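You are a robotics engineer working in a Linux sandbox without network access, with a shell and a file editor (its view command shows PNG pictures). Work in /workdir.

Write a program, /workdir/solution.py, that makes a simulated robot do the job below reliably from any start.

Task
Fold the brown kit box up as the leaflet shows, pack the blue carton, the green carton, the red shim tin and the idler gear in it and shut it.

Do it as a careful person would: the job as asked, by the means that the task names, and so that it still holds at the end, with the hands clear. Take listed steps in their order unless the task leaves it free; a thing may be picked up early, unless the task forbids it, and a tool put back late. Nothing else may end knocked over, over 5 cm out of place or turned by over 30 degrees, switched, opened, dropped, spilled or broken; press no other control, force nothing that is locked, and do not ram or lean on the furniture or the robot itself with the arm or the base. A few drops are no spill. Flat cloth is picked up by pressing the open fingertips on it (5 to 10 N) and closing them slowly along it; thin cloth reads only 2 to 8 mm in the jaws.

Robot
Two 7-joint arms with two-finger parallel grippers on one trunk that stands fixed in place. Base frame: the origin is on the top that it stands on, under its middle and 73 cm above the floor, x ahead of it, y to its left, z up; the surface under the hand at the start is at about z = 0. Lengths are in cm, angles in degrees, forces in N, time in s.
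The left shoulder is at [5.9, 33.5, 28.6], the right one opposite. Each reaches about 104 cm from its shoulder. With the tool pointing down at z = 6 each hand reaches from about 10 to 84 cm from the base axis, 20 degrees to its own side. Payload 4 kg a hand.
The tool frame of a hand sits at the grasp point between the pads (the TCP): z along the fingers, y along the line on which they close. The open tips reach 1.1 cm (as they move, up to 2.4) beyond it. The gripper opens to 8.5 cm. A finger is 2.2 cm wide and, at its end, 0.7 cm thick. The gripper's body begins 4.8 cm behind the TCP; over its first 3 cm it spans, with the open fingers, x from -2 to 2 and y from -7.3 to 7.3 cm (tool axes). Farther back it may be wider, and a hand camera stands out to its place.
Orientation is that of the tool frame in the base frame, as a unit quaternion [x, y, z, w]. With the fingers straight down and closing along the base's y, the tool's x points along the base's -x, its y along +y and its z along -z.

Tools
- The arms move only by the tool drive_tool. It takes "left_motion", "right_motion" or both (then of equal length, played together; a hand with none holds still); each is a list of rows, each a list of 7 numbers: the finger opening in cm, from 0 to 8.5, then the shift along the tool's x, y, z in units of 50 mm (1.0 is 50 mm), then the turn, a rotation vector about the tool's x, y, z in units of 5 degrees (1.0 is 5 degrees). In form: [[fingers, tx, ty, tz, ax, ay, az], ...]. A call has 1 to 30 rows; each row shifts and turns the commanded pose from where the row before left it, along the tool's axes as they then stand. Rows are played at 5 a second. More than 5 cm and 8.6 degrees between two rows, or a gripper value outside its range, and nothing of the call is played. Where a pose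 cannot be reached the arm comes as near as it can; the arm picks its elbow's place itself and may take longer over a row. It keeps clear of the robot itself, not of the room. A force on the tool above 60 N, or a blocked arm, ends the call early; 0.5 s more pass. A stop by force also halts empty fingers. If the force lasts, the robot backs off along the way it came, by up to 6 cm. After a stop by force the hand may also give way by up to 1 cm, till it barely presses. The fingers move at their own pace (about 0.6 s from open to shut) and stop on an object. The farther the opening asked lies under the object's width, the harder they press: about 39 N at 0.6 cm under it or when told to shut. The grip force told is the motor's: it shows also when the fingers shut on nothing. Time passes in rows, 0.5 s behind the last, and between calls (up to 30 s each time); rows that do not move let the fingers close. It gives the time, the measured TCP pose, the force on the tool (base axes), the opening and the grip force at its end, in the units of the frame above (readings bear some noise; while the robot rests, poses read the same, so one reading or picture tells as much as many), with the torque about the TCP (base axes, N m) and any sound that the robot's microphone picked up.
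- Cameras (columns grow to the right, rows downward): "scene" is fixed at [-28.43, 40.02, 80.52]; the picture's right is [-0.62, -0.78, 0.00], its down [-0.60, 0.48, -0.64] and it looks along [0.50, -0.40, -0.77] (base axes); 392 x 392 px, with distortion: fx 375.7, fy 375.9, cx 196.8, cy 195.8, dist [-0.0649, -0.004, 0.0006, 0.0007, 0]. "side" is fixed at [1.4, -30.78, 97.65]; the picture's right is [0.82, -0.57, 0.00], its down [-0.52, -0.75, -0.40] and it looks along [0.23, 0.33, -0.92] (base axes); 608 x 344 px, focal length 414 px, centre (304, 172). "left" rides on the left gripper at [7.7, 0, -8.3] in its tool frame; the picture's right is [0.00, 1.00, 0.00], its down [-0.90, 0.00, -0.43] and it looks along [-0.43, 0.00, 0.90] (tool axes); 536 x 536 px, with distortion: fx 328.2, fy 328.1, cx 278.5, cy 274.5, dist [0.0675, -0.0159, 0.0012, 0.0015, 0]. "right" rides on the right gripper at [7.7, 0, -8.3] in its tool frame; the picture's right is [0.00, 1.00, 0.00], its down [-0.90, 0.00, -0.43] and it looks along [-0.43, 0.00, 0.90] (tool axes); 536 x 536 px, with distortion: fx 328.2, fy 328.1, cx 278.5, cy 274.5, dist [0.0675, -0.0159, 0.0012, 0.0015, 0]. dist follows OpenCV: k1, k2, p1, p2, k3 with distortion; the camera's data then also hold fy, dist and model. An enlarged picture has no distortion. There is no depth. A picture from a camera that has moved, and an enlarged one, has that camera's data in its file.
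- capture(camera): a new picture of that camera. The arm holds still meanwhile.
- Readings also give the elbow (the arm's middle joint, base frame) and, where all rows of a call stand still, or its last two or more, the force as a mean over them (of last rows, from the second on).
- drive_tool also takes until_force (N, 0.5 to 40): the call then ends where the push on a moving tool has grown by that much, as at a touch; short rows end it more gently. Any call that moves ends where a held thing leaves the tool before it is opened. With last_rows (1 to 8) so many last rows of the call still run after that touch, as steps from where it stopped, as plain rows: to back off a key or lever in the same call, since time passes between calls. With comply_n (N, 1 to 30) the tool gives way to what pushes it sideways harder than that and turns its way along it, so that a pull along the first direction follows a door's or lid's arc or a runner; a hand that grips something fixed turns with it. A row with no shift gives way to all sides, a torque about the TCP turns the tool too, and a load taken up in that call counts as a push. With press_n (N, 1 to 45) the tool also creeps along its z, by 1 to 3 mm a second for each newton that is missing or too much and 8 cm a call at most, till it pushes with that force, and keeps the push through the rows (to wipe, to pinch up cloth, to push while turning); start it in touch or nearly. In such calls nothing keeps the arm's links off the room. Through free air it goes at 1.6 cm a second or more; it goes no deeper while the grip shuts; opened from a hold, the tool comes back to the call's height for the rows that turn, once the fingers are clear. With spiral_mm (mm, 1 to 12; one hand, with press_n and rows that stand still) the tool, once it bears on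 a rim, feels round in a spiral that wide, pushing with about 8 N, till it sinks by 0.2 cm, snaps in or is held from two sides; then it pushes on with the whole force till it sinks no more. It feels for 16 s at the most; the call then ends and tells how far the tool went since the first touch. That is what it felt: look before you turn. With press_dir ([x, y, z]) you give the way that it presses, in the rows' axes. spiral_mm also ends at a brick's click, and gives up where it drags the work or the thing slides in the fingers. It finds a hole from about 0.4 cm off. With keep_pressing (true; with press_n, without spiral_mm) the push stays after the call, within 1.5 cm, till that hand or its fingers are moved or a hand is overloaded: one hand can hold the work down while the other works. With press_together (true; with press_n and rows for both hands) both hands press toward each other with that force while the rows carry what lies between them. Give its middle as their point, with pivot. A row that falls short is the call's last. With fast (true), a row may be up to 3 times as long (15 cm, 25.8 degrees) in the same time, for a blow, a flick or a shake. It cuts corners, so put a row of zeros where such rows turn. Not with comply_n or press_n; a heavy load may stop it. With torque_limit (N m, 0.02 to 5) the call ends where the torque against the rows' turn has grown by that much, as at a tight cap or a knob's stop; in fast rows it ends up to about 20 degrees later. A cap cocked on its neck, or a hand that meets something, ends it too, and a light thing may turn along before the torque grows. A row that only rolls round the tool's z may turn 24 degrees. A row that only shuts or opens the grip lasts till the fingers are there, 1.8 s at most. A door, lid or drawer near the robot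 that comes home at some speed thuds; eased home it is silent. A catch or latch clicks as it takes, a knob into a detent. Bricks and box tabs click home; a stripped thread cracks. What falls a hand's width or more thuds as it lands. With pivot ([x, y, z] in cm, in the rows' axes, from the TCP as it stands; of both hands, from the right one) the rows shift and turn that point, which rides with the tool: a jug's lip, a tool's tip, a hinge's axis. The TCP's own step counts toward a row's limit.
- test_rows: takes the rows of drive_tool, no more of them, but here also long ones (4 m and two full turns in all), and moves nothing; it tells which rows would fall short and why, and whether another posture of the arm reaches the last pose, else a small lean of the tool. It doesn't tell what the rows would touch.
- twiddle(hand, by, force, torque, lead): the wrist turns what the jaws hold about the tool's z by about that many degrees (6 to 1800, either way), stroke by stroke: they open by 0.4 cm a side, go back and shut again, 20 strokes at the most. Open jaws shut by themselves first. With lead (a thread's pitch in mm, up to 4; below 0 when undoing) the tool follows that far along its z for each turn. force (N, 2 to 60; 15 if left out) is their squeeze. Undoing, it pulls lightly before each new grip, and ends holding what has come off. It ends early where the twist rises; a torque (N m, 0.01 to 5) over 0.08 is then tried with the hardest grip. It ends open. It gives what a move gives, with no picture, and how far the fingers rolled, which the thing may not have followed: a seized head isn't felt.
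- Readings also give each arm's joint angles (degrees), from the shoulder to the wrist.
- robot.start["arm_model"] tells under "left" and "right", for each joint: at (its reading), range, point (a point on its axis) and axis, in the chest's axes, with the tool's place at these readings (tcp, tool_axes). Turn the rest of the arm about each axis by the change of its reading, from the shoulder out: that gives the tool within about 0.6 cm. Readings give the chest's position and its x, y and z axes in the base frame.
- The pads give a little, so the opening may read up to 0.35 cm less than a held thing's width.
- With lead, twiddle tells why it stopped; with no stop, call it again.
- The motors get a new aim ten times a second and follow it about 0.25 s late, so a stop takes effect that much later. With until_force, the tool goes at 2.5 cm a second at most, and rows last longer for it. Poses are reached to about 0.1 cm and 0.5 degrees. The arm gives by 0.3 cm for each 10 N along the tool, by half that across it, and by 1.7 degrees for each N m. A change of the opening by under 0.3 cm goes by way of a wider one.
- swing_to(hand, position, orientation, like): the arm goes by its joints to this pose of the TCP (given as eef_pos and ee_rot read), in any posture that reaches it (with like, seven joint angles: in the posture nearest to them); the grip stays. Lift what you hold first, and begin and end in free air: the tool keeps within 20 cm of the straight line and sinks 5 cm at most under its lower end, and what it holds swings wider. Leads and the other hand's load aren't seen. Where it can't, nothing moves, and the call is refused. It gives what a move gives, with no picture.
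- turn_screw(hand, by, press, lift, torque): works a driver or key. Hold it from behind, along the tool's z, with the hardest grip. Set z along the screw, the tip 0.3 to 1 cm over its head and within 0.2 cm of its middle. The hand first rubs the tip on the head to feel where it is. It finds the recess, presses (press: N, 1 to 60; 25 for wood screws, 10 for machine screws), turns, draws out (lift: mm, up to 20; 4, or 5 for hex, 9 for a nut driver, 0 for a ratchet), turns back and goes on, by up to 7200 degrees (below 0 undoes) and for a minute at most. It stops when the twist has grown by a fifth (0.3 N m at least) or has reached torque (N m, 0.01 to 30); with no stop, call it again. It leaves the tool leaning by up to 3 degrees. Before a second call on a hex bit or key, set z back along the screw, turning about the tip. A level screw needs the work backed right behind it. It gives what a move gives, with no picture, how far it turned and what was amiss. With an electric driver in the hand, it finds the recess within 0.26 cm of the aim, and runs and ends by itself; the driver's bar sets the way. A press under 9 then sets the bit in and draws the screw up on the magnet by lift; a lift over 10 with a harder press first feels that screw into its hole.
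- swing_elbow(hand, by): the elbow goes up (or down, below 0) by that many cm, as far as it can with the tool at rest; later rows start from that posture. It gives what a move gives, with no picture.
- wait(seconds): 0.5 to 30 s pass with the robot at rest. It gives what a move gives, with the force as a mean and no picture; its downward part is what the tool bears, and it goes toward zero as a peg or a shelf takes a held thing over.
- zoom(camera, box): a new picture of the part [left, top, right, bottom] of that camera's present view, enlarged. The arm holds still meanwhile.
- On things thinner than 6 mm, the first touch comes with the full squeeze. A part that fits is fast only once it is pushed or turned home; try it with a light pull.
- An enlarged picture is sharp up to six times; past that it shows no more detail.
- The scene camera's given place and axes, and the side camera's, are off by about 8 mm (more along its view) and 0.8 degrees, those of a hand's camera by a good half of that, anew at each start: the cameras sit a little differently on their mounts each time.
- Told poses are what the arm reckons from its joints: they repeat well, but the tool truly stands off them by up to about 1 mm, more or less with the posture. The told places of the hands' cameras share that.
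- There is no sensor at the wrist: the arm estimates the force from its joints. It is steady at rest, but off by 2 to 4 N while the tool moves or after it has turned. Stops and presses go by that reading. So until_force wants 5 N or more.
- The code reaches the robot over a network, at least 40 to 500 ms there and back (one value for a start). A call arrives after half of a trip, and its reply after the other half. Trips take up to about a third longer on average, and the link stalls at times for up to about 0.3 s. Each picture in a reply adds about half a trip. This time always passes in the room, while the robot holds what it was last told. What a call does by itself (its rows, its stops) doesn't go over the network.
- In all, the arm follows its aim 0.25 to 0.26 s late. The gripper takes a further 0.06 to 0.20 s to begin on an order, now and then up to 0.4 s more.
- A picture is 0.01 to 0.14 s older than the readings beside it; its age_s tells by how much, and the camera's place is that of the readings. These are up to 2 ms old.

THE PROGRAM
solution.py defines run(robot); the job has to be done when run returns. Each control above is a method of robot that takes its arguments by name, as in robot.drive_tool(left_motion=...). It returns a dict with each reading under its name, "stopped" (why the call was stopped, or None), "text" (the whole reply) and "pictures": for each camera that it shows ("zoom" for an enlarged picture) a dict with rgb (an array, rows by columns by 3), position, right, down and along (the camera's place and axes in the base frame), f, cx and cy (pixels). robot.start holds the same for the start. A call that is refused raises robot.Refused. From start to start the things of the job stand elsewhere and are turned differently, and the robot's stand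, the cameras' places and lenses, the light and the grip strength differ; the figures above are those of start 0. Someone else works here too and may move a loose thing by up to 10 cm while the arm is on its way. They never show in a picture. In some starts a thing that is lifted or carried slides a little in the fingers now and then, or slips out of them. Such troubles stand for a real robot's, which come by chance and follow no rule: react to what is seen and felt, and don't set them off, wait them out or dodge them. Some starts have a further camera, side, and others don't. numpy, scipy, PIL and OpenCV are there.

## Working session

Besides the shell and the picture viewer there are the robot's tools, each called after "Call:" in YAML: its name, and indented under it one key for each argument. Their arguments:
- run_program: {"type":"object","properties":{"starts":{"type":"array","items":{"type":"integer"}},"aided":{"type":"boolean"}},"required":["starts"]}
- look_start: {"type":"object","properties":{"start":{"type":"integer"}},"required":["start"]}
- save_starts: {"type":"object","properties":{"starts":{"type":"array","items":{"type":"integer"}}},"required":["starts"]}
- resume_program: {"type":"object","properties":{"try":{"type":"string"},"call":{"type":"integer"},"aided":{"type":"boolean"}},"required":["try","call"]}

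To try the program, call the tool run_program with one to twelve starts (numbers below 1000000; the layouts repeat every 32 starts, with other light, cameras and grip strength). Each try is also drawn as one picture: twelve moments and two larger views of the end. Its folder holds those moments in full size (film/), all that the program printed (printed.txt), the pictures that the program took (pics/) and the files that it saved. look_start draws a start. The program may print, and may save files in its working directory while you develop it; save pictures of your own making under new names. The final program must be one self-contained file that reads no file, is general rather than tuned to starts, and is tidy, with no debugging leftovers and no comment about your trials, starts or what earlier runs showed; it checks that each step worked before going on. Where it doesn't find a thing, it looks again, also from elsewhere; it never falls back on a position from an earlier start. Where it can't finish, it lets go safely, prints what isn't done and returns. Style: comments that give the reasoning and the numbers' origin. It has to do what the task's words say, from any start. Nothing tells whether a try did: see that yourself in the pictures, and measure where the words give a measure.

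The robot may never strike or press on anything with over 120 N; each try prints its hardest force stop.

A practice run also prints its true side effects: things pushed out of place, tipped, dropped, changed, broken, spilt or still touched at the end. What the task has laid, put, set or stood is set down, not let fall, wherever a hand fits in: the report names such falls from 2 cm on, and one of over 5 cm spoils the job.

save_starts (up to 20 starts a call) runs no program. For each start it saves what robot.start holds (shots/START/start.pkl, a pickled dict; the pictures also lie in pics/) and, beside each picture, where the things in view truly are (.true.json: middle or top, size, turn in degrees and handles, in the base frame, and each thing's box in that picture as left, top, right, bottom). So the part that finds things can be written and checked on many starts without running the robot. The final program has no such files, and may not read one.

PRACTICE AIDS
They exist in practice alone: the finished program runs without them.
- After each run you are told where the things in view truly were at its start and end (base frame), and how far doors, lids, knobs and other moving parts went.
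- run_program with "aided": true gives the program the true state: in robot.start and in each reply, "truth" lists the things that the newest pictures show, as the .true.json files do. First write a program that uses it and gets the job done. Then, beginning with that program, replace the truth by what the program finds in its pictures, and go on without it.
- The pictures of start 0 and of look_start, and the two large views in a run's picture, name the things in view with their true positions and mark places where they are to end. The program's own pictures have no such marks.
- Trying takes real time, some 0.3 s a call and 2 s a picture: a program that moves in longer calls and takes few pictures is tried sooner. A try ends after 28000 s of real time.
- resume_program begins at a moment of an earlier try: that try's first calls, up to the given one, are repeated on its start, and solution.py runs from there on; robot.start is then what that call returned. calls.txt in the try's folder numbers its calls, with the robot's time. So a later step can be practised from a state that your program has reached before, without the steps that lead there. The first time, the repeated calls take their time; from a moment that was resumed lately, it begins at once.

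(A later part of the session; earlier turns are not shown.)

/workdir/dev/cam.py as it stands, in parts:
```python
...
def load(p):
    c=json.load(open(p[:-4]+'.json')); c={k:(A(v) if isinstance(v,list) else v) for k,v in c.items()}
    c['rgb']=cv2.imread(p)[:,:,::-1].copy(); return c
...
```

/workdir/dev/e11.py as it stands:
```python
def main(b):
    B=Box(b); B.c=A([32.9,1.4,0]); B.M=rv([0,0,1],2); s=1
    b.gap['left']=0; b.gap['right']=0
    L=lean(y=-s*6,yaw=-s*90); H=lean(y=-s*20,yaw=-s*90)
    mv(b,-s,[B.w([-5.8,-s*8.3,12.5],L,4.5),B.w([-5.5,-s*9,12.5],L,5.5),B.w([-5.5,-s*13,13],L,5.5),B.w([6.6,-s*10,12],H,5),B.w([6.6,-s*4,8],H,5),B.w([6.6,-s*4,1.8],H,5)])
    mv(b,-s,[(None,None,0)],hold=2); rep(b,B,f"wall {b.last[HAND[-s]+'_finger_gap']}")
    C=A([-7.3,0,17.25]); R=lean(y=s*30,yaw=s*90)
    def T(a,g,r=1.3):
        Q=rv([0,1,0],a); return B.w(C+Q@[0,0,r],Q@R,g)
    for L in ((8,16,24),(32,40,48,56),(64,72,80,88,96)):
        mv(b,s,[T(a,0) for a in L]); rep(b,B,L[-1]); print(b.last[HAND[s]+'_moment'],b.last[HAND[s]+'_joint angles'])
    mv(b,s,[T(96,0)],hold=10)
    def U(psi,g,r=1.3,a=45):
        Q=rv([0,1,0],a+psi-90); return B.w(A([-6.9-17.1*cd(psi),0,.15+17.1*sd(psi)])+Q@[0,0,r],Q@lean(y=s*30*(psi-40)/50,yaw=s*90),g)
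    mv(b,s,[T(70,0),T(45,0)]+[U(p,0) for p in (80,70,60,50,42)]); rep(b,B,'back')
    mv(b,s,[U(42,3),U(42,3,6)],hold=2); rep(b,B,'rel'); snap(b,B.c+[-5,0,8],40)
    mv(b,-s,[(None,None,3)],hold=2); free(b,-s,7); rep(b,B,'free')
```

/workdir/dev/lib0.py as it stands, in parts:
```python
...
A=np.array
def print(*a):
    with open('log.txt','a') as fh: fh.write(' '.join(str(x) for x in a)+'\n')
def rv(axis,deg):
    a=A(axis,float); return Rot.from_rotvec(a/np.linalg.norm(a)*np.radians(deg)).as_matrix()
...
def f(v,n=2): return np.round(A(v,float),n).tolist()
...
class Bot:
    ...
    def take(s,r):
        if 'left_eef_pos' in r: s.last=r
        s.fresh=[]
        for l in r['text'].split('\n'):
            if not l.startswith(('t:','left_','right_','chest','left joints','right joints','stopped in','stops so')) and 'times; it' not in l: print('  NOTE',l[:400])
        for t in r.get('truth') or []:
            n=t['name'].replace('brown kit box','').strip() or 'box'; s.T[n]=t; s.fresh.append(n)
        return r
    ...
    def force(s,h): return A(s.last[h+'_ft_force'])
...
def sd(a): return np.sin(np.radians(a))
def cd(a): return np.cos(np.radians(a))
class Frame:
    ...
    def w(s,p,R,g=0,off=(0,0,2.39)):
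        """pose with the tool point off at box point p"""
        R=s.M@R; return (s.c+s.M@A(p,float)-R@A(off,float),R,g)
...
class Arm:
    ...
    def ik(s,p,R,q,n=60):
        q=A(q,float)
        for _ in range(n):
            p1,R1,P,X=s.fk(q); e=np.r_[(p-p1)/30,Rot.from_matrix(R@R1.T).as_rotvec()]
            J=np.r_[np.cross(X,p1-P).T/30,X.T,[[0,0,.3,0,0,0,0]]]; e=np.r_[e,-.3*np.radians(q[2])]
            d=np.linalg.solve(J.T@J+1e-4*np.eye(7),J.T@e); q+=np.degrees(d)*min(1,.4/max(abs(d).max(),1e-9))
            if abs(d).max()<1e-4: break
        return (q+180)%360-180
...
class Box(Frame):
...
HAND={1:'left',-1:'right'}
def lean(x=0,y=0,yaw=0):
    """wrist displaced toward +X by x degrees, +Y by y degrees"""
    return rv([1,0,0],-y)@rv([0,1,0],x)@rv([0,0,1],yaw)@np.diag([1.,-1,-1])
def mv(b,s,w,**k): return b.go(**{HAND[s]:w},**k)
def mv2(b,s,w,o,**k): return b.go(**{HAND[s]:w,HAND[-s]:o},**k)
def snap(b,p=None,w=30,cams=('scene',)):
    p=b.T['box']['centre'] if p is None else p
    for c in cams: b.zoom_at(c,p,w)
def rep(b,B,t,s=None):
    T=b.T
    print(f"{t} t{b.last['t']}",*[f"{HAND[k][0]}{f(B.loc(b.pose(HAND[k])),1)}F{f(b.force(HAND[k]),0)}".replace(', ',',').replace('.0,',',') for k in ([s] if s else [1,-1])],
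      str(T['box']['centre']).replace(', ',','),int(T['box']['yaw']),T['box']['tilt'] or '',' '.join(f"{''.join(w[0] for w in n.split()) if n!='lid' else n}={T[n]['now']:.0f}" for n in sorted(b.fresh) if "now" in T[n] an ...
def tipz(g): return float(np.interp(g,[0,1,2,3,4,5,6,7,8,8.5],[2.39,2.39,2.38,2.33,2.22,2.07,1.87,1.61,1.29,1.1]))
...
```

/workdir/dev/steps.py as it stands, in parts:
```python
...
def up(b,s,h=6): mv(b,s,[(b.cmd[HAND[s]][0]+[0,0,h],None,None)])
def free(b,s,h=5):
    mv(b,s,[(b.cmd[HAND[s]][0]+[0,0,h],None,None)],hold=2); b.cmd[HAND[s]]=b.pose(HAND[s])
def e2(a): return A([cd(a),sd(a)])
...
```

```bash
cd /workdir; ./lg; ./vw 1 600
```

```text
/workdir/runs/033_start31
23:08:09
wall 0.94 t286.7 l[-7.4,0,18.5]F[0,3,-2.0] r[6.6,-3.9,1.7]F[2,0,3.0] [32.8,1.9,0.2] 92  fw=90 iw=99 lbe=89 llw=99 ls=91 lid=7 rfe=90 rlw=104 wt=81
24 t288.1 l[-6.7,-0,18.5]F[-0,3,-2.0] r[6.5,-3.9,1.7]F[-1,1,3.0] [32.8,1.9,0.2] 92 1 lid=10 lf=21
[-0.69, -0.13, -0.02] [36.4, 18.9, 14.3, 119.9, -49.2, 61.1, -88.7]
56 t289.5 l[-6.1,-0,18.0]F[-1,2,-1.0] r[6.6,-4,1.7]F[-0,1,3.0] [32.8,1.9,0.2] 92  lf=53
[-0.49, -0.2, 0.22] [26.0, 42.1, 12.2, 103.1, -50.1, 89.2, -94.9]
96 t291.1 l[-6,-0.1,17.1]F[0,0,2.0] r[6.5,-4,1.7]F[0,0,2.0] [32.8,1.9,0.2] 92  lf=94
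[0.21, -0.57, 0.04] [14.3, 69.7, -3.0, 88.5, -50.5, 107.6, -111.3]
back t298.1 l[-19.7,-0,12.9]F[-1,4,-1.0] r[6.6,-3.9,1.7]F[0,0,4.0] [32.8,1.9,0.2] 92  lbe=87 lid=1 lf=45
rel t300.0 l[-19.9,0,17.6]F[-1,1,-3.0] r[6.5,-4,1.7]F[-1,0,3.0] [32.8,1.9,0.2] 92  
free t303.3 l[-19.9,0,17.6]F[-1,1,-3.0] r[6.6,-3.9,8.7]F[0,-1,1.0] [32.8,1.9,0.2] 92  
180 303.3 s drive_tool
```

View /workdir/v/a.png

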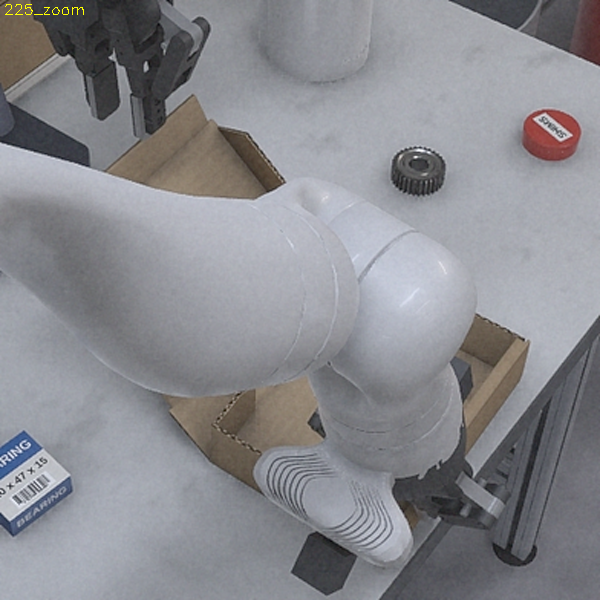

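```bash
cd /workdir; cp dev/e11.py dev/flap_ok.py; cat > dev/e12.py <<'E'
def pack(b):
    B=Box(b)
    for n,s,X in(('blue carton',-1,-2.9),('green carton',-1,2.7),('red shim tin',1,-2.9),('idler gear',1,2.7)):
        t=b.T[n]; c=A(t['centre']); yaw=s*90
        if 'carton' in n:
            per=90 if 'blue' in n else 180; yaw=(t['yaw']-s*45+per/2)%per-per/2+s*45
        R=lean(yaw=yaw)
        if c[0]<15: R=lean(x=20,y=-s*20,yaw=yaw) if 0 else lean(x=38,yaw=yaw)
        P=lambda h,g:(A([c[0],c[1],(.9 if c[0]<15 else .35)+h])-R[:,2]*2.1,R,g)
        mv(b,s,[(A([*P(0,0)[0][:2],max(b.cmd[HAND[s]][0][2],14)]),R,7.5),P(4,7.5),P(0,7.5)]); mv(b,s,[P(0,0)],hold=2); g=b.last[HAND[s]+'_finger_gap']
        W=lambda z,g:B.w([X,s*3.5,z],lean(yaw=s*90) if c[0]>=15 else lean(yaw=s*90)@rv([0,1,0],-38),g,(0,0,2.1))
        z=.68 if c[0]>=15 else 1.25
        mv(b,s,[P(12,0),B.w([2,s*15,12],lean(yaw=s*90)),W(9,0),W(2,0)]); mv(b,s,[W(z,0)],step=.6); mv(b,s,[W(z,g+1.2)],hold=2); mv(b,s,[W(12,g+1.2),B.w([2,s*18,14],lean(yaw=s*90),7)]); rep(b,B,f"{n} {g} {b.T[n]['centre']}",s)
def main(b):
    B=Box(b); mv(b,1,[B.w([-12,8,22],lean(yaw=90),7),B.w([0,18,22],lean(yaw=90),7)]); pack(b)
E
cat dev/lib0.py dev/steps.py dev/e12.py > solution.py; python3 - <<'E'
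import json,glob,numpy as np
for k in range(32):
    T={}
    for fn in glob.glob(f'/workdir/shots/{k}/pics/*.true.json'):
        d=json.load(open(fn))
        for t in (d if isinstance(d,list) else d['things']): T[t['name']]=t
    o=[]
    for n in ('blue carton','green carton','red shim tin','idler gear'):
        x,y,_=T[n]['centre']; d=np.hypot(x-5.9,abs(y)-33.5)
        o.append(f"({x:.0f},{y:.0f}){d:.0f}")
    print(k,*o)
E
```

```text
0 (6,24)10 (18,19)18 (20,-21)19 (30,-24)26
1 (32,-22)29 (21,-35)15 (33,23)29 (24,24)20
2 (4,-17)16 (31,-24)26 (27,32)21 (33,23)29
3 (18,28)13 (32,19)30 (17,-28)13 (23,-15)26
4 (8,-20)14 (21,-27)17 (16,25)13 (32,32)26
5 (26,-20)24 (20,-34)14 (30,26)25 (19,24)16
6 (26,-24)22 (16,-19)18 (19,40)15 (16,24)14
7 (35,-20)32 (24,-30)18 (29,23)26 (20,20)19
8 (18,-19)19 (28,-22)25 (16,32)11 (14,21)14
9 (37,-13)37 (26,-25)22 (25,35)19 (21,22)19
10 (31,-18)29 (11,-23)12 (33,20)30 (24,21)22
11 (31,-28)25 (9,-15)19 (28,22)25 (0,20)14
12 (35,-24)31 (23,-31)17 (22,17)23 (16,26)13
13 (29,-22)25 (11,-19)15 (32,29)26 (24,25)20
14 (26,-18)26 (18,-28)14 (36,22)32 (27,23)24
15 (0,-19)16 (19,-16)22 (28,26)23 (15,36)10
16 (29,-37)23 (0,-22)13 (4,22)12 (14,16)19
17 (25,24)22 (17,32)11 (19,-23)17 (27,-16)28
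18 (26,-28)21 (18,-20)18 (20,29)15 (35,27)30
19 (34,-23)30 (9,-24)11 (22,35)17 (21,23)19
20 (6,-18)16 (18,-28)13 (21,23)19 (36,32)31
21 (31,-21)28 (27,-29)21 (30,21)27 (23,31)17
22 (33,-19)30 (20,-21)19 (32,26)27 (12,25)11
23 (27,-30)22 (15,-29)10 (27,23)23 (10,23)12
24 (31,-21)28 (13,-25)11 (35,23)31 (31,32)25
25 (26,-30)21 (-0,-24)11 (18,18)19 (8,15)19
26 (28,-29)23 (25,-18)25 (20,34)14 (29,20)26
27 (12,-24)11 (31,-31)25 (10,18)16 (29,17)28
28 (1,-17)17 (13,-23)13 (20,21)19 (24,30)18
29 (26,-26)22 (18,-19)19 (34,27)29 (31,36)25
30 (26,-24)23 (15,-27)11 (19,22)17 (31,20)29
31 (18,-17)20 (8,-23)11 (29,35)23 (22,24)19
```

```bash
cd /workdir; cat > dev/e12.py <<'E'
def test(b,s,w):
    h=HAND[s]; p0,R0=b.cmd[h]; rows=[]
    for p,R,g in w:
        rows.append([float(g),*(R0.T@(p-p0)/5).tolist(),*(np.degrees(Rot.from_matrix(R0.T@R).as_rotvec())/5).tolist()]); p0,R0=p,R
    t=time.time(); r=b.r.test_rows(**{h+'_motion':rows}); print('TEST',round(time.time()-t,1),{k:v for k,v in r.items() if k not in('truth',)}); return r
def seg(p,a,c):
    u=np.clip((p-a)@(c-a)/((c-a)@(c-a)),0,1); return np.linalg.norm(a+u*(c-a)-p)
def pack(b):
    B=Box(b); park=lambda s:(A([50,s*42,35.]),lean(yaw=0),7)
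    mv2(b,1,[park(1)],[(b.cmd['right'][0]+[0,0,10],None,None),park(-1)])
    for n,X,Y in(('blue carton',-2.8,-3.5),('green carton',2.5,3.5),('red shim tin',-2.8,3.5),('idler gear',2.5,-3.5)):
        t=b.T[n]; c=A(t['centre']); C=[]
        for s in(1,-1):
            for yaw in (t['yaw']%90+np.arange(-180,180,90) if 'carton' in n else range(-180,180,30)):
                for L in(0,-12,12,-24,24):
                    Q=rv([0,1,0],-L); R=lean(yaw=yaw)@Q; w=c-33*R[:,2]; sh=A([5.9,s*33.5,28.6]); d=np.linalg.norm(w-sh)
                    if not 27<d<69 or seg(A([0,0]),sh[:2],w[:2])<9 or np.hypot(w[0]-5.9,w[1]+s*33.5)<15: continue
                    nat=np.degrees(np.arctan2(*(w-sh)[1::-1])); C.append((abs(L)+.1*abs(yaw-nat/2),s,yaw,L))
        _,s,yaw,L=min(C); Q=rv([0,1,0],-L); R=lean(yaw=yaw)@Q; dz=1.1*sd(abs(L)); print(n,s,yaw,L)
        P=lambda h,g:(A([c[0],c[1],.25+dz+h])-R[:,2]*2.1,R,g)
        W=lambda z,g:B.w([X,Y,.58+dz+z],lean()@Q,g,(0,0,2.1))
        test(b,s,[P(22,7.5),P(0,7.5),P(22,5),W(22,5),W(0,5)])
        mv(b,s,[P(22,7.5),P(3,7.5),P(0,7.5)]); f0=b.force(HAND[s]); mv(b,s,[P(0,0)],hold=2); g=b.last[HAND[s]+'_finger_gap']
        mv(b,s,[P(22,0),W(22,0),W(2,0),W(.6,0),W(0,0)]); mv(b,s,[W(0,g+1.2)],hold=2); mv(b,s,[W(22,g+1.2),park(s)]); rep(b,B,f"{n} {g} {b.T[n]['centre']}",s)
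    test(b,1,[(A([10,25,3.]),lean(),5)]); test(b,1,[(A([0,-18,25.]),lean(),5)])
def main(b):
    B=Box(b); mv(b,1,[B.w([-12,8,24],lean(yaw=90),7)]); pack(b); snap(b)
E
cat dev/lib0.py dev/steps.py dev/e12.py > solution.py
```

```text
(no output)
```

Call:
resume_program:
  try: "033_start31"
  call: 180
  aided: true

```text
start 31: the program ran to its end; ended at 313 s after 4 calls; force stops 0; side effects: none; picture: runs/034_start31/film.png
truly, at the start (base frame, cm): brown kit box middle [25.8, 4.0, 0.2], turned 92.0 degrees; blue carton middle [17.8, -17.1, 1.0], turned 82.0 degrees; brown kit box inside top [25.6, 4.0, 0.3], turned 92.0 degrees; green carton middle [8.0, -22.8, 0.9], turned -4.0 degrees; red shim tin middle [28.8, 34.9, 0.9], turned 161.0 degrees; idler gear middle [22.3, 24.4, 0.9], turned -35.0 degrees; brown kit box left front ear middle [35.5, -6.9, 0.2], turned to -0.0 degrees (shut 90.0, open 0.0); brown kit box wall top middle [37.3, 4.5, 0.2], turned to -0.0 degrees (shut 90.0, open 0.0); brown kit box front wall middle [34.9, 4.4, 0.2], turned to -0.0 degrees (shut 90.0, open 0.0); brown kit box inner wall middle [39.8, 4.6, 0.2], turned to -0.0 degrees (shut 90.0, open 0.0); brown kit box left side middle [26.2, -7.3, 0.2], turned to 0.0 degrees (shut 90.0, open 0.0); brown kit box right front ear middle [34.6, 15.7, 0.2], turned to -0.0 degrees (shut 90.0, open 0.0); brown kit box left back ear middle [17.2, -7.6, 0.2], turned to 0.0 degrees (shut 90.0, open 0.0); brown kit box back wall middle [16.7, 3.7, 0.2], turned to -0.0 degrees (shut 90.0, open 0.0); brown kit box right side middle [25.4, 15.4, 0.2], turned to 0.0 degrees (shut 90.0, open 0.0); brown kit box right back ear middle [16.4, 15.0, 0.2], turned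 to 0.0 degrees (shut 90.0, open 0.0)
truly, at the end (base frame, cm): brown kit box middle [32.8, 1.9, 0.2], turned 92.0 degrees; blue carton middle [17.8, -17.1, 1.0], turned 82.0 degrees; brown kit box inside top [32.7, 1.9, 0.3], turned 92.0 degrees; green carton middle [8.0, -22.8, 0.9], turned -4.0 degrees; red shim tin middle [28.8, 34.9, 0.9], turned 161.0 degrees; idler gear middle [22.3, 24.4, 0.9], turned -35.0 degrees; brown kit box lid flap middle [12.9, 1.1, 13.0], turned to 44.7 degrees (shut 90.0, open 0.0); brown kit box right lid wing middle [18.3, 9.6, 8.5], turned to 103.5 degrees (shut 90.0, open 0.0); brown kit box lid middle [17.8, 1.3, 7.1], turned to 0.5 degrees (shut 90.0, open 0.0); brown kit box left lid wing middle [19.0, -7.1, 8.5], turned to 99.1 degrees (shut 90.0, open 0.0); brown kit box wall top middle [39.4, 2.1, 4.5], turned to 81.0 degrees (shut 90.0, open 0.0); brown kit box right back ear middle [25.9, 8.4, 2.3], turned to 87.8 degrees (shut 90.0, open 0.0); brown kit box back wall middle [24.3, 1.5, 1.6], turned to 40.3 degrees (shut 90.0, open 0.0); brown kit box left back ear middle [26.4, -5.1, 2.3], turned to 86.8 degrees (shut 90.0, open 0.0); brown kit box right side middle [32.5, 11.1, 2.3], turned to 88.7 degrees (shut 90.0, open 0.0); brown kit box inner wall middle [39.1, 2.1, 2.4], turned to 97.9 degrees (shut 90.0, open 0.0)
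truly, parts that move: brown kit box left front ear turns from 90 (shut) to 0 (open) degrees: -0 at the start, -0 to -0 on the way, -0 at the end; brown kit box wall top turns from 90 (shut) to 0 (open) degrees: -0 at the start, -0 to 81.2 on the way, 81 at the end; brown kit box front wall turns from 90 (shut) to 0 (open) degrees: -0 at the start, -0 to 89.9 on the way, 89.4 at the end; brown kit box inner wall turns from 90 (shut) to 0 (open) degrees: -0 at the start, -0 to 99.4 on the way, 97.9 at the end; brown kit box left side turns from 90 (shut) to 0 (open) degrees: 0 at the start, 0 to 90.6 on the way, 90.6 at the end; brown kit box right front ear turns from 90 (shut) to 0 (open) degrees: -0 at the start, -0 to -0 on the way, -0 at the end; brown kit box left back ear turns from 90 (shut) to 0 (open) degrees: 0 at the start, 0 to 89.1 on the way, 86.8 at the end; brown kit box back wall turns from 90 (shut) to 0 (open) degrees: -0 at the start, -0 to 82.7 on the way, 40.3 at the end
```

```bash
cd /workdir; ./lg 700; ./vw 1 600
```

```text
/workdir/runs/034_start31
23:10:18
blue carton 1 -8.0 0
TEST 0.5 {'stopped': None, 'text': 'left hand would fall short: row 1, 2, 3, 4, 5 (row 1: joint 1 at its end (1 is at the shoulder); short by 22.7 cm and 2.0 degrees; another posture of the arm reaches the last pose)', 'left hand would fall short': 'row 1, 2, 3, 4, 5 (row 1: joint 1 at its end (1 is at the shoulder); short by 22.7 cm and 2.0 degrees; another posture of the arm reaches the last pose)', 'pictures': {}}
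  NOTE left hand out of reach, approached as far as the arm can: row 11 (row 11: joint 1 at its end (1 is at the shoulder); short by 1.3 cm and 0.0 degrees)
  STOP None
HALT
halt t 313.4 l: [28.4, 2.4, 27.87] d[-21.6, -39.6, -7.13] F[-1.9, 4.4, -4.9] g7.35 r: [50.02, -42.08, 34.8] d[0.02, -0.08, -0.2] F[1.1, 1.5, 2.2] g7.03
[175.4, -33.3, 92.6, 100.7, 33.7, 79.3, -83.4] [-47.8, 58.4, -112.2, 74.6, -118.2, -116.6, 139.9]
184 313.4 s drive_tool[ WARN:0@0.008] global loadsave.cpp:275 findDecoder imread_('runs/034_start31/pics/*zoom.png'): can't open/read file: check file path/integrity
Traceback (most recent call last):
  File "/workdir/dev/mont.py", line 6, in <module>
    i=cv2.imread(f); i=cv2.resize(i,(w,int(w*i.shape[0]/i.shape[1])),interpolation=cv2.INTER_AREA if w<i.shape[1] else cv2.INTER_CUBIC)
                                             ^^^^^^^
AttributeError: 'NoneType' object has no attribute 'shape'
```

View /workdir/v/a.png

```text
The path /workdir/v/a.png does not exist. Please provide a valid path.
```

```bash
cd /workdir
cat >> dev/steps.py <<'E'
def swing(b,s,w):
    h=HAND[s]; a=Arm(b.r.start if 'arm_model' in b.r.start else pickle.load(open('/workdir/shots/31/start.pkl','rb')),h); p,R,_=w
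    wr=p-31*R[:,2]; q1=-np.degrees(np.arctan2(wr[1]-s*33.5,wr[0]-5.9))
    q=a.ik(p,R,[q1,30,0,90,0,60,0]); t=b.last['t']
    b.take(b.r.swing_to(hand=h,position=p.tolist(),orientation=Rot.from_matrix(R).as_quat().tolist(),like=q.tolist()))
    b.cmd[h]=(p,R); print('swing',h,round(b.last['t']-t,1),f(q,0),f(b.last[h+'_joint angles'],0))
E
python3 - <<'E'
s=open('dev/e12.py').read()
s=s.replace("park=lambda s:(A([50,s*42,35.]),lean(yaw=0),7)","park=lambda s:(A([50,s*42,22.]),lean(yaw=0),7)")
s=s.replace("    mv2(b,1,[park(1)],[(b.cmd['right'][0]+[0,0,10],None,None),park(-1)])","    up(b,-1,10); swing(b,1,park(1)); swing(b,-1,park(-1))")
s=s.replace("B.w([-12,8,24],lean(yaw=90),7)","B.w([-4,12,18],lean(yaw=90),7)").replace("(22,","(18,")
open('dev/e12.py','w').write(s)
E
cat dev/lib0.py dev/steps.py dev/e12.py > solution.py
```

```text
(no output)
```

Call:
resume_program:
  try: "033_start31"
  call: 180
  aided: true

```text
start 31: the program ran to its end; ended at 341 s after 12 calls; force stops 0; side effects: none; picture: runs/035_start31/film.png
truly, at the start (base frame, cm): brown kit box middle [25.8, 4.0, 0.2], turned 92.0 degrees; blue carton middle [17.8, -17.1, 1.0], turned 82.0 degrees; brown kit box inside top [25.6, 4.0, 0.3], turned 92.0 degrees; green carton middle [8.0, -22.8, 0.9], turned -4.0 degrees; red shim tin middle [28.8, 34.9, 0.9], turned 161.0 degrees; idler gear middle [22.3, 24.4, 0.9], turned -35.0 degrees; brown kit box left front ear middle [35.5, -6.9, 0.2], turned to -0.0 degrees (shut 90.0, open 0.0); brown kit box wall top middle [37.3, 4.5, 0.2], turned to -0.0 degrees (shut 90.0, open 0.0); brown kit box front wall middle [34.9, 4.4, 0.2], turned to -0.0 degrees (shut 90.0, open 0.0); brown kit box inner wall middle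 [39.8, 4.6, 0.2], turned to -0.0 degrees (shut 90.0, open 0.0); brown kit box left side middle [26.2, -7.3, 0.2], turned to 0.0 degrees (shut 90.0, open 0.0); brown kit box right front ear middle [34.6, 15.7, 0.2], turned to -0.0 degrees (shut 90.0, open 0.0); brown kit box left back ear middle [17.2, -7.6, 0.2], turned to 0.0 degrees (shut 90.0, open 0.0); brown kit box back wall middle [16.7, 3.7, 0.2], turned to -0.0 degrees (shut 90.0, open 0.0); brown kit box right side middle [25.4, 15.4, 0.2], turned to 0.0 degrees (shut 90.0, open 0.0); brown kit box right back ear middle [16.4, 15.0, 0.2], turned to 0.0 degrees (shut 90.0, open 0.0)
truly, at the end (base frame, cm): brown kit box middle [32.8, 1.9, 0.2], turned 92.0 degrees; blue carton middle [30.1, -1.7, 1.3], turned 92.0 degrees; brown kit box inside top [32.7, 1.9, 0.3], turned 92.0 degrees; green carton middle [8.0, -22.8, 0.9], turned -4.0 degrees; red shim tin middle [28.8, 34.9, 0.9], turned 161.0 degrees; idler gear middle [22.3, 24.4, 0.9], turned -35.0 degrees; brown kit box left lid wing middle [19.0, -7.1, 8.5], turned to 99.1 degrees (shut 90.0, open 0.0); brown kit box lid flap middle [12.8, 1.1, 13.0], turned to 44.7 degrees (shut 90.0, open 0.0); brown kit box lid middle [17.8, 1.3, 7.1], turned to 0.5 degrees (shut 90.0, open 0.0); brown kit box left back ear middle [26.4, -5.1, 2.3], turned to 86.8 degrees (shut 90.0, open 0.0); brown kit box left side middle [33.2, -7.2, 2.3], turned to 90.6 degrees (shut 90.0, open 0.0); brown kit box back wall middle [24.3, 1.5, 1.6], turned to 40.2 degrees (shut 90.0, open 0.0); brown kit box right lid wing middle [18.3, 9.6, 8.5], turned to 103.5 degrees (shut 90.0, open 0.0); leaflet middle [-19.9, 0.3, 13.3], turned 91.0 degrees; brown kit box right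 back ear middle [25.9, 8.4, 2.3], turned to 87.8 degrees (shut 90.0, open 0.0); brown kit box wall top middle [39.4, 2.1, 4.5], turned to 81.0 degrees (shut 90.0, open 0.0)
truly, parts that move: brown kit box left front ear turns from 90 (shut) to 0 (open) degrees: -0 at the start, -0 to 89.6 on the way, 89.6 at the end; brown kit box wall top turns from 90 (shut) to 0 (open) degrees: -0 at the start, -0 to 81 on the way, 81 at the end; brown kit box front wall turns from 90 (shut) to 0 (open) degrees: -0 at the start, -0 to 89.4 on the way, 89.4 at the end; brown kit box inner wall turns from 90 (shut) to 0 (open) degrees: -0 at the start, -0 to 97.9 on the way, 97.9 at the end; brown kit box left side turns from 90 (shut) to 0 (open) degrees: 0 at the start, 0 to 90.6 on the way, 90.6 at the end; brown kit box right front ear turns from 90 (shut) to 0 (open) degrees: -0 at the start, -0 to -0 on the way, -0 at the end; brown kit box left back ear turns from 90 (shut) to 0 (open) degrees: 0 at the start, 0 to 86.8 on the way, 86.8 at the end; brown kit box back wall turns from 90 (shut) to 0 (open) degrees: -0 at the start, -0 to 40.3 on the way, 40.2 at the end
```

```bash
cd /workdir; ./lg 300; ./vw 1 600
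```

```text
/workdir/runs/035_start31
23:11:41
swing left 7.8 [-12.0, 24.0, 0.0, 93.0, 0.0, 63.0, 12.0] [-11.0, 24.0, 2.0, 93.0, -0.0, 63.0, 12.0]
swing right 7.7 [-12.0, 24.0, 0.0, 93.0, -0.0, 63.0, 12.0] [-13.0, 24.0, -2.0, 93.0, 0.0, 63.0, 12.0]
blue carton 1 -8.0 0
TEST 0.7 {'stopped': None, 'text': 'every row is in reach', 'every row is in reach': '', 'pictures': {}}
blue carton 5.0 [30.1, -1.7, 1.3] t337.1 l[18.5,39.5,19.6]F[-1,5,-4.0] [32.8,1.9,0.2] 92  lfe=90 ls=91 rs=89 wt=81
green carton 1 -4.0 24
TEST 1.4 {'stopped': None, 'text': 'left hand would fall short: row 1, 2, 3 (row 1: the arm would meet the other arm; short by 1.8 cm and 1.0 degrees; another posture of the arm reaches the last pose)', 'left hand would fall short': 'row 1, 2, 3 (row 1: the arm would meet the other arm; short by 1.8
  NOTE left hand out of reach, approached as far as the arm can: row 18 (row 18: the arm would meet the other arm; short by 2.0 cm and 1.0 degrees)
  STOP None
HALT
halt t 341.4 l: [9.86, -21.21, 20.58] d[-40.14, -63.21, -1.42] F[-2.6, 4.7, -3.6] g7.49 r: [50.0, -42.0, 21.99] d[0.0, 0.0, -0.01] F[1.1, 1.4, 0.2] g3.04
[63.2, 43.7, -21.1, 68.0, -8.2, 76.7, -73.5] [-13.0, 23.6, -1.6, 93.2, 0.4, 63.1, 11.6]
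192 341.4 s drive_tool[ WARN:0@0.008] global loadsave.cpp:275 findDecoder imread_('runs/035_start31/pics/*zoom.png'): can't open/read file: check file path/integrity
Traceback (most recent call last):
  File "/workdir/dev/mont.py", line 6, in <module>
    i=cv2.imread(f); i=cv2.resize(i,(w,int(w*i.shape[0]/i.shape[1])),interpolation=cv2.INTER_AREA if w<i.shape[1] else cv2.INTER_CUBIC)
                                             ^^^^^^^
AttributeError: 'NoneType' object has no attribute 'shape'
```

```bash
cd /workdir; python3 - <<'E'
s=open('dev/e12.py').read()
s=s.replace("print('TEST',round(time.time()-t,1),{k:v for k,v in r.items() if k not in('truth',)}); return r","print('TEST',round(time.time()-t,1),r['text'][20:130]); return 'fall short' not in r['text']")
s=s.replace("    up(b,-1,10); swing(b,1,park(1)); swing(b,-1,park(-1))","    test(b,1,[(A([20,0,10.]),lean(),5),(A([0,0,10.]),lean(),5)]); test(b,1,[(A([20,0,25.]),lean(),5),(A([0,0,25.]),lean(),5)]); test(b,1,[(A([20,-15,5.]),lean(),5),(A([-10,-15,5.]),lean(),5)]); test(b,1,[(A([15,-12,3.]),lean(),5),(A([5.9,-33.5,3.]),lean(),5)])")
s=s.replace("('blue carton',-2.8,-3.5),","").replace("mv(b,1,[B.w([-4,12,18],lean(yaw=90),7)]); ","")
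a=s.index("        _,s,yaw,L=min(C)"); e=s.index("    test(b,1,[(A([10,25")
s=s[:a]+'''        for _,s,yaw,L in sorted(C)[:10]:
            Q=rv([0,1,0],-L); R=lean(yaw=yaw)@Q; dz=1.1*sd(abs(L)); print(n,s,yaw,L)
            P=lambda h,g:(A([c[0],c[1],.25+dz+h])-R[:,2]*2.1,R,g)
            W=lambda z,g:B.w([X,Y,.58+dz+z],lean()@Q,g,(0,0,2.1))
            V=lambda g:B.w([2,np.sign(c[1])*17,10],R,g)
            if test(b,s,[W(12,7.5),V(7.5),P(4,7.5),P(0,7.5),P(4,5),V(5),W(10,5),W(0,5)]): break
        mv(b,s,[W(12,7.5),V(7.5),P(4,7.5),P(0,7.5)]); mv(b,s,[P(0,0)],hold=2); g=b.last[HAND[s]+'_finger_gap']
        mv(b,s,[P(4,0),V(0),W(10,0),W(2,0),W(.6,0),W(0,0)]); mv(b,s,[W(0,g+1.2)],hold=2); mv(b,s,[W(12,g+1.2),park(s)]); rep(b,B,f"{n} {g} {b.T[n]['centre']}",s)
'''+s[s.index("def main"):]
s=s.replace("<9 or","<6 or")
open('dev/e12.py','w').write(s)
E
cat dev/lib0.py dev/steps.py dev/e12.py > solution.py; tail -5 runs/035*/calls.txt
```

```text
188 331.7 s drive_tool
189 333.1 s drive_tool
190 337.1 s drive_tool
191 337.2 s test_rows
192 341.4 s drive_tool
```

Call:
resume_program:
  try: "035_start31"
  call: 190
  aided: true

```text
start 31: the program ran to its end; ended at 385 s after 25 calls; force stops 0; side effects: none; picture: runs/036_start31/film.png
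truly, at the start (base frame, cm): brown kit box middle [25.8, 4.0, 0.2], turned 92.0 degrees; blue carton middle [17.8, -17.1, 1.0], turned 82.0 degrees; brown kit box inside top [25.6, 4.0, 0.3], turned 92.0 degrees; green carton middle [8.0, -22.8, 0.9], turned -4.0 degrees; red shim tin middle [28.8, 34.9, 0.9], turned 161.0 degrees; idler gear middle [22.3, 24.4, 0.9], turned -35.0 degrees; brown kit box left front ear middle [35.5, -6.9, 0.2], turned to -0.0 degrees (shut 90.0, open 0.0); brown kit box wall top middle [37.3, 4.5, 0.2], turned to -0.0 degrees (shut 90.0, open 0.0); brown kit box front wall middle [34.9, 4.4, 0.2], turned to -0.0 degrees (shut 90.0, open 0.0); brown kit box inner wall middle [39.8, 4.6, 0.2], turned to -0.0 degrees (shut 90.0, open 0.0); brown kit box left side middle [26.2, -7.3, 0.2], turned to 0.0 degrees (shut 90.0, open 0.0); brown kit box right front ear middle [34.6, 15.7, 0.2], turned to -0.0 degrees (shut 90.0, open 0.0); brown kit box left back ear middle [17.2, -7.6, 0.2], turned to 0.0 degrees (shut 90.0, open 0.0); brown kit box back wall middle [16.7, 3.7, 0.2], turned to -0.0 degrees (shut 90.0, open 0.0); brown kit box right side middle [25.4, 15.4, 0.2], turned to 0.0 degrees (shut 90.0, open 0.0); brown kit box right back ear middle [16.4, 15.0, 0.2], turned to 0.0 degrees (shut 90.0, open 0.0)
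truly, at the end (base frame, cm): brown kit box middle [32.8, 1.9, 0.2], turned 92.0 degrees; blue carton middle [30.1, -1.8, 1.3], turned 92.0 degrees; brown kit box inside top [32.7, 1.9, 0.3], turned 92.0 degrees; green carton middle [35.6, 5.4, 1.2], turned -88.0 degrees; red shim tin middle [30.0, 5.2, 1.2], turned 164.0 degrees; idler gear middle [35.3, -1.6, 1.2], turned -63.0 degrees; brown kit box right side middle [32.5, 11.1, 2.3], turned to 88.7 degrees (shut 90.0, open 0.0); brown kit box left side middle [33.2, -7.2, 2.3], turned to 90.6 degrees (shut 90.0, open 0.0); brown kit box left front ear middle [39.7, -4.3, 2.3], turned to 89.6 degrees (shut 90.0, open 0.0); brown kit box wall top middle [39.4, 2.1, 4.5], turned to 81.0 degrees (shut 90.0, open 0.0)
truly, parts that move: brown kit box left front ear turns from 90 (shut) to 0 (open) degrees: -0 at the start, -0 to 89.6 on the way, 89.6 at the end; brown kit box wall top turns from 90 (shut) to 0 (open) degrees: -0 at the start, -0 to 81 on the way, 81 at the end; brown kit box front wall turns from 90 (shut) to 0 (open) degrees: -0 at the start, -0 to 89.4 on the way, 89.4 at the end; brown kit box inner wall turns from 90 (shut) to 0 (open) degrees: -0 at the start, -0 to 97.9 on the way, 97.9 at the end; brown kit box left side turns from 90 (shut) to 0 (open) degrees: 0 at the start, 0 to 90.6 on the way, 90.6 at the end; brown kit box right front ear turns from 90 (shut) to 0 (open) degrees: -0 at the start, -0 to -0 on the way, -0 at the end; brown kit box left back ear turns from 90 (shut) to 0 (open) degrees: 0 at the start, 0 to 86.8 on the way, 86.8 at the end; brown kit box back wall turns from 90 (shut) to 0 (open) degrees: -0 at the start, -0 to 40.3 on the way, 40.2 at the end
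```

```bash
cd /workdir; ./lg 300; ./vw 1 600 2>&1 | head -1
```

```text
/workdir/runs/036_start31
23:14:22
TEST 1.0  short: row 2 (row 2: the arm would meet the robot's body; short by 5.0 cm and 0.0 degrees; no clear posture r
TEST 1.0  short: row 2 (row 2: the arm would meet the robot's body; short by 1.2 cm and 0.0 degrees; no clear posture r
TEST 1.1 h
TEST 1.1  short: row 2 (row 2: the arm would meet the robot's body; short by 12.5 cm and 0.0 degrees; no clear posture 
green carton 1 -94.0 -12
TEST 1.5  short: row 3, 4, 5 (row 3: the arm would meet the robot's body; short by 3.2 cm and 0.0 degrees; another post
green carton 1 86.0 12
TEST 0.3 h
green carton 5.11 [35.6, 5.4, 1.2] t355.5 l[18.6,39.4,19.6]F[-1,3,-3.0] [32.8,1.9,0.2] 92  lfe=90 ls=91 rs=89 wt=81
red shim tin 1 0 12
TEST 0.3 h
red shim tin 4.76 [30.0, 5.2, 1.2] t369.9 l[18.6,39.4,19.7]F[-2,4,-4.0] [32.8,1.9,0.2] 92  
idler gear -1 30 0
TEST 0.3 h
idler gear 4.03 [35.3, -1.6, 1.2] t385.0 r[15.7,-44.5,19.6]F[1,-1,2.0] [32.8,1.9,0.2] 92  
215 385.3 s zoom
```

```bash
cd /workdir; cp dev/e12.py dev/pack_ok.py
cat > dev/e13.py <<'E'
def shut(b,s):
    B=Box(b); H=lean(x=15,y=-s*30,yaw=-s*90)
    def F(p,g=8,l=0): return B.w([p[0],0,p[1]],lean(x=l,yaw=s*90),g,(0,-s*g/2,tipz(g)))
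    K=lambda psi:A([-7.05-17.1*cd(psi),.15+17.1*sd(psi)-2.2])
    Lp=lambda lam,r=10.6:A([-6.9,4.45])+r*e2(lam)+.15*e2(lam+90)
    def D(lam,phi,r=1.7):
        v=A([2.2+r*cd(phi)+.15*sd(phi),-r*sd(phi)+.15*cd(phi)-.15]); return F(Lp(lam),float(np.hypot(*v)),-(lam+np.degrees(np.arctan2(v[1],v[0]))))
    mv2(b,s,[F([-8,19]),F([-22.5,18]),F(K(38)-[2,0])],[B.w([10,-s*10,10],H),B.w([9,-s*4,3],H),B.w([7.8,-s*4,3],H)]); rep(b,B,'fork')
    for L in((40,50,60),(70,80,90)):
        mv(b,s,[F(K(p)) for p in L],step=2); rep(b,B,L[-1],s)
    for L in((80,70),(60,50),(42,35),(27,)):
        mv(b,s,[F(Lp(p)) for p in L],step=1.5); rep(b,B,L[-1],s)
    mv2(b,s,[F(Lp(27),8,-7),F(Lp(27),3.8,-14)],[B.w([10,-s*10,3],H),B.w([12,-s*20,8],H)]); snap(b,B.c+[2,0,4],26)
    for L in(((27,45),(26,60),(25,75)),((24,90),(23,100),(22,112)),((18,112),(15,112),(11,112))):
        mv(b,s,[D(*p) for p in L],step=.7,turn=5); rep(b,B,L[-1],s); snap(b,B.c+[2,0,4],26)
    mv(b,s,[F(Lp(11),3.3,20),F(Lp(11),5,0)],turn=5); rep(b,B,'open',s)
    mv(b,s,[F(Lp(p),5) for p in(7,3,0,-1)],step=.7); rep(b,B,'down',s)
    mv(b,s,[F([4,12],5),B.w([4,s*18,14],lean(yaw=s*90),5)],hold=15); rep(b,B,'off',s); snap(b,B.c+[2,0,4],26)
def main(b): shut(b,1)
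E
cat dev/lib0.py dev/steps.py dev/e13.py > solution.py
```

```text
(no output)
```

Call:
resume_program:
  try: "036_start31"
  call: 215
  aided: true

```text
start 31: the program ran to its end; ended at 417 s after 20 calls; force stops 0; side effects: none; picture: runs/037_start31/film.png
truly, at the start (base frame, cm): brown kit box middle [25.8, 4.0, 0.2], turned 92.0 degrees; blue carton middle [17.8, -17.1, 1.0], turned 82.0 degrees; brown kit box inside top [25.6, 4.0, 0.3], turned 92.0 degrees; green carton middle [8.0, -22.8, 0.9], turned -4.0 degrees; red shim tin middle [28.8, 34.9, 0.9], turned 161.0 degrees; idler gear middle [22.3, 24.4, 0.9], turned -35.0 degrees; brown kit box left front ear middle [35.5, -6.9, 0.2], turned to -0.0 degrees (shut 90.0, open 0.0); brown kit box wall top middle [37.3, 4.5, 0.2], turned to -0.0 degrees (shut 90.0, open 0.0); brown kit box front wall middle [34.9, 4.4, 0.2], turned to -0.0 degrees (shut 90.0, open 0.0); brown kit box inner wall middle [39.8, 4.6, 0.2], turned to -0.0 degrees (shut 90.0, open 0.0); brown kit box left side middle [26.2, -7.3, 0.2], turned to 0.0 degrees (shut 90.0, open 0.0); brown kit box right front ear middle [34.6, 15.7, 0.2], turned to -0.0 degrees (shut 90.0, open 0.0); brown kit box left back ear middle [17.2, -7.6, 0.2], turned to 0.0 degrees (shut 90.0, open 0.0); brown kit box back wall middle [16.7, 3.7, 0.2], turned to -0.0 degrees (shut 90.0, open 0.0); brown kit box right side middle [25.4, 15.4, 0.2], turned to 0.0 degrees (shut 90.0, open 0.0); brown kit box right back ear middle [16.4, 15.0, 0.2], turned to 0.0 degrees (shut 90.0, open 0.0)
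truly, at the end (base frame, cm): brown kit box middle [31.5, 2.2, 0.2], turned 93.0 degrees; blue carton middle [28.7, -1.4, 1.3], turned 93.0 degrees; brown kit box inside top [31.3, 2.2, 0.3], turned 93.0 degrees; green carton middle [34.3, 5.8, 1.2], turned -87.0 degrees; red shim tin middle [28.6, 5.5, 1.2], turned 164.0 degrees; idler gear middle [34.2, -1.2, 1.2], turned -63.0 degrees; brown kit box right lid wing middle [23.7, 10.2, 9.9], turned to 102.9 degrees (shut 90.0, open 0.0); brown kit box right side middle [31.0, 11.4, 2.3], turned to 88.8 degrees (shut 90.0, open 0.0); brown kit box left front ear middle [38.4, -3.8, 2.3], turned to 89.6 degrees (shut 90.0, open 0.0); brown kit box left side middle [31.9, -6.9, 2.3], turned to 90.5 degrees (shut 90.0, open 0.0); brown kit box wall top middle [38.1, 2.6, 4.5], turned to 81.0 degrees (shut 90.0, open 0.0); brown kit box right back ear middle [24.5, 8.7, 2.3], turned to 87.9 degrees (shut 90.0, open 0.0); brown kit box lid flap middle [24.5, 1.9, 17.3], turned to 40.8 degrees (shut 90.0, open 0.0); brown kit box inner wall middle [37.7, 2.6, 2.4], turned to 97.9 degrees (shut 90.0, open 0.0); brown kit box front wall middle [38.4, 2.6, 2.3], turned to 89.4 degrees (shut 90.0, open 0.0); brown kit box lid middle [22.5, 1.8, 9.8], turned to 46.9 degrees (shut 90.0, open 0.0)
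truly, parts that move: brown kit box left front ear turns from 90 (shut) to 0 (open) degrees: -0 at the start, -0 to 89.6 on the way, 89.6 at the end; brown kit box wall top turns from 90 (shut) to 0 (open) degrees: -0 at the start, -0 to 81 on the way, 81 at the end; brown kit box front wall turns from 90 (shut) to 0 (open) degrees: -0 at the start, -0 to 89.4 on the way, 89.4 at the end; brown kit box inner wall turns from 90 (shut) to 0 (open) degrees: -0 at the start, -0 to 97.9 on the way, 97.9 at the end; brown kit box left side turns from 90 (shut) to 0 (open) degrees: 0 at the start, 0 to 90.6 on the way, 90.5 at the end; brown kit box right front ear turns from 90 (shut) to 0 (open) degrees: -0 at the start, -0 to -0 on the way, -0 at the end; brown kit box left back ear turns from 90 (shut) to 0 (open) degrees: 0 at the start, 0 to 86.8 on the way, 86.8 at the end; brown kit box back wall turns from 90 (shut) to 0 (open) degrees: -0 at the start, -0 to 90.6 on the way, 90.6 at the end
```

```bash
cd /workdir; ./lg 300; ./vw 3 450 2>&1 | head -1
```

```text
/workdir/runs/037_start31
23:17:49
fork t389.7 l[-18.5,-0.1,7.4]F[-1,3,-3.0] r[7.9,-4,3.0]F[1,1,1.0] [32.6,1.9,0.2] 92  bw=40 fw=89 iw=98 lfe=90 llw=99 ls=91 lf=45 rlw=104 wt=81
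60 t391.5 l[-11.6,-0,11.7]F[-2,2,-2.0] [32.6,1.9,0.2] 92  bw=58 lid=2 lf=51
90 t393.3 l[-3,-0,14.0]F[-3,3,-2.0] [32.6,1.9,0.2] 92  bw=86 lid=7
70 t395.2 l[0.5,-0,13.4]F[-2,4,-1.0] [32.6,1.9,0.2] 92  bw=91 lid=19
50 t396.6 l[3.8,-0,11.6]F[-3,3,-2.0] [32.6,1.9,0.2] 92  lid=39 rs=89
35 t397.6 l[5.6,-0.1,9.7]F[-4,3,2.0] [32.6,1.9,0.2] 92  lid=53 lf=44
27 t398.3 l[6.3,0.1,8.6]F[-7,8,5.0] [32.5,2.1,0.2] 90  lid=59 lf=17
(25, 75) t402.7 l[4.3,-0.1,8.8]F[-2,4,-1.0] [32.6,2.1,0.2] 90  lid=70 lf=54
(22, 112) t404.9 l[4,0,8.1]F[-1,3,-1.0] [31.7,2.0,0.2] 92  lid=76
(11, 112) t406.6 l[4.5,-0.1,6.0]F[-2,2,-1.0] [31.5,2.0,0.2] 92  lid=84 lf=56
open t409.7 l[6,-0,6.3]F[-3,3,-2.0] [31.5,2.0,0.2] 92  lid=80 lf=47
down t411.5 l[6.2,-0.1,4.6]F[-2,4,10.0] [31.5,2.0,0.2] 92  lid=87 lf=12
off t417.2 l[4.1,18,14.0]F[-2,2,-1.0] [31.5,2.2,0.2] 93  lid=47 lf=41 rbe=88
235 417.3 s zoom
```

View /workdir/v/a.png

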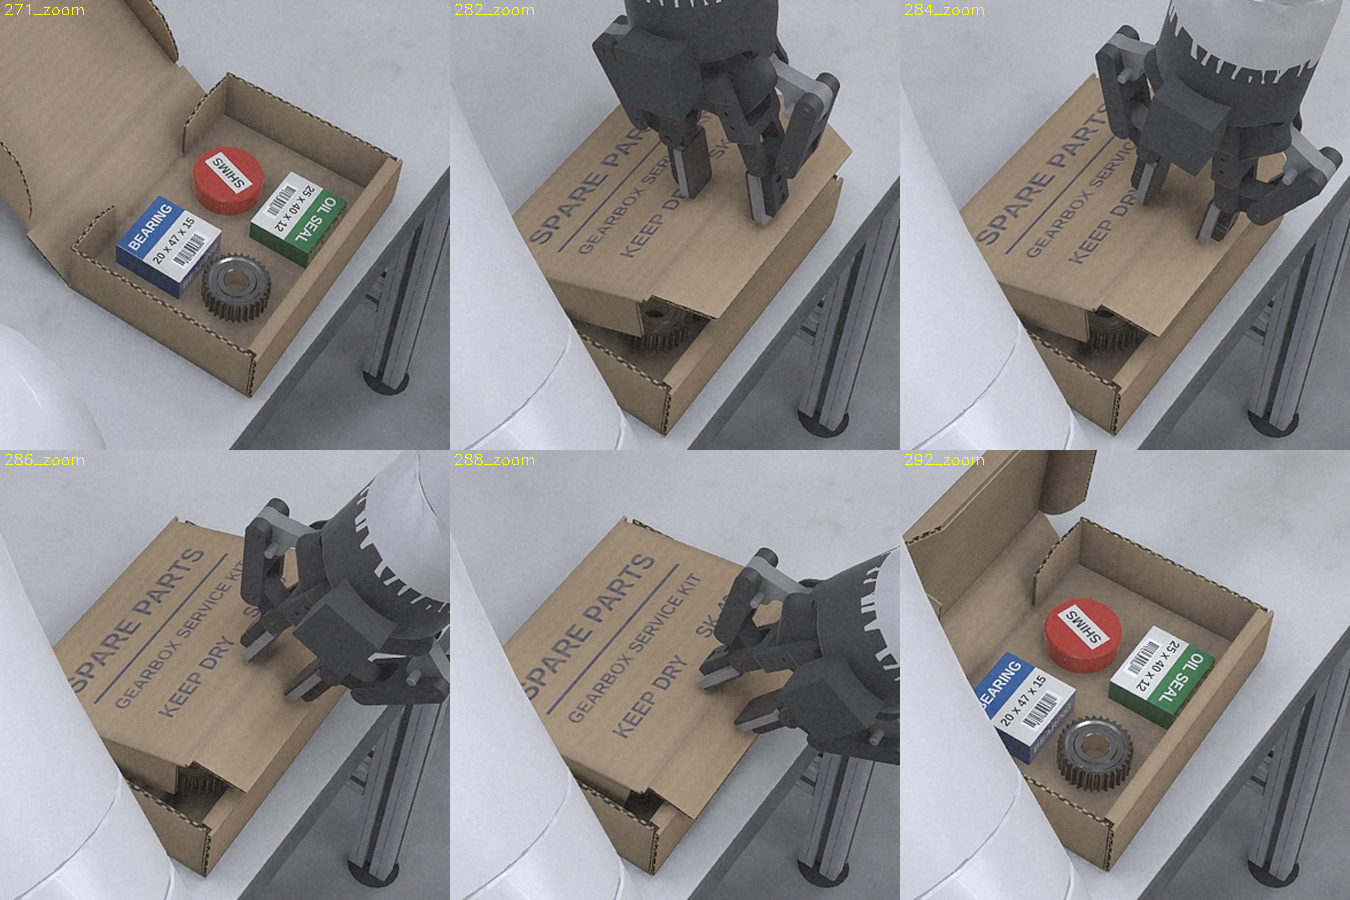

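```bash
cd /workdir; python3 - <<'E'
s=open('dev/e13.py').read()
s=s.replace("((80,70),(60,50),(42,35),(27,))","((80,70,60,50,40),)").replace("((40,50,60),(70,80,90))","((40,50,60,70,80,90),)")
s=s.replace("    mv2(b,s,[F(Lp(27),8,-7),F(Lp(27),3.8,-14)],[B.w([10,-s*10,3],H),B.w([12,-s*20,8],H)]); snap(b,B.c+[2,0,4],26)",
"""    H2=lean(x=-5,y=-s*22,yaw=-s*90)
    mv(b,-s,[B.w([9.5,-s*12,3],H),B.w([5,-s*14,4],H),B.w([-9.5,-s*12,4],lean(y=-s*10,yaw=-s*90)),B.w([-9.5,-s*2,3],H2),B.w([-7.9,-s*2,3],H2)]); rep(b,B,'backed')
    mv(b,s,[F(Lp(33)),F(Lp(27),8,-7),F(Lp(27),3.8,-14)]); rep(b,B,27); snap(b,B.c+[2,0,4],26)""")
open('dev/e13.py','w').write(s)
E
cat dev/lib0.py dev/steps.py dev/e13.py > solution.py
```

```text
(no output)
```

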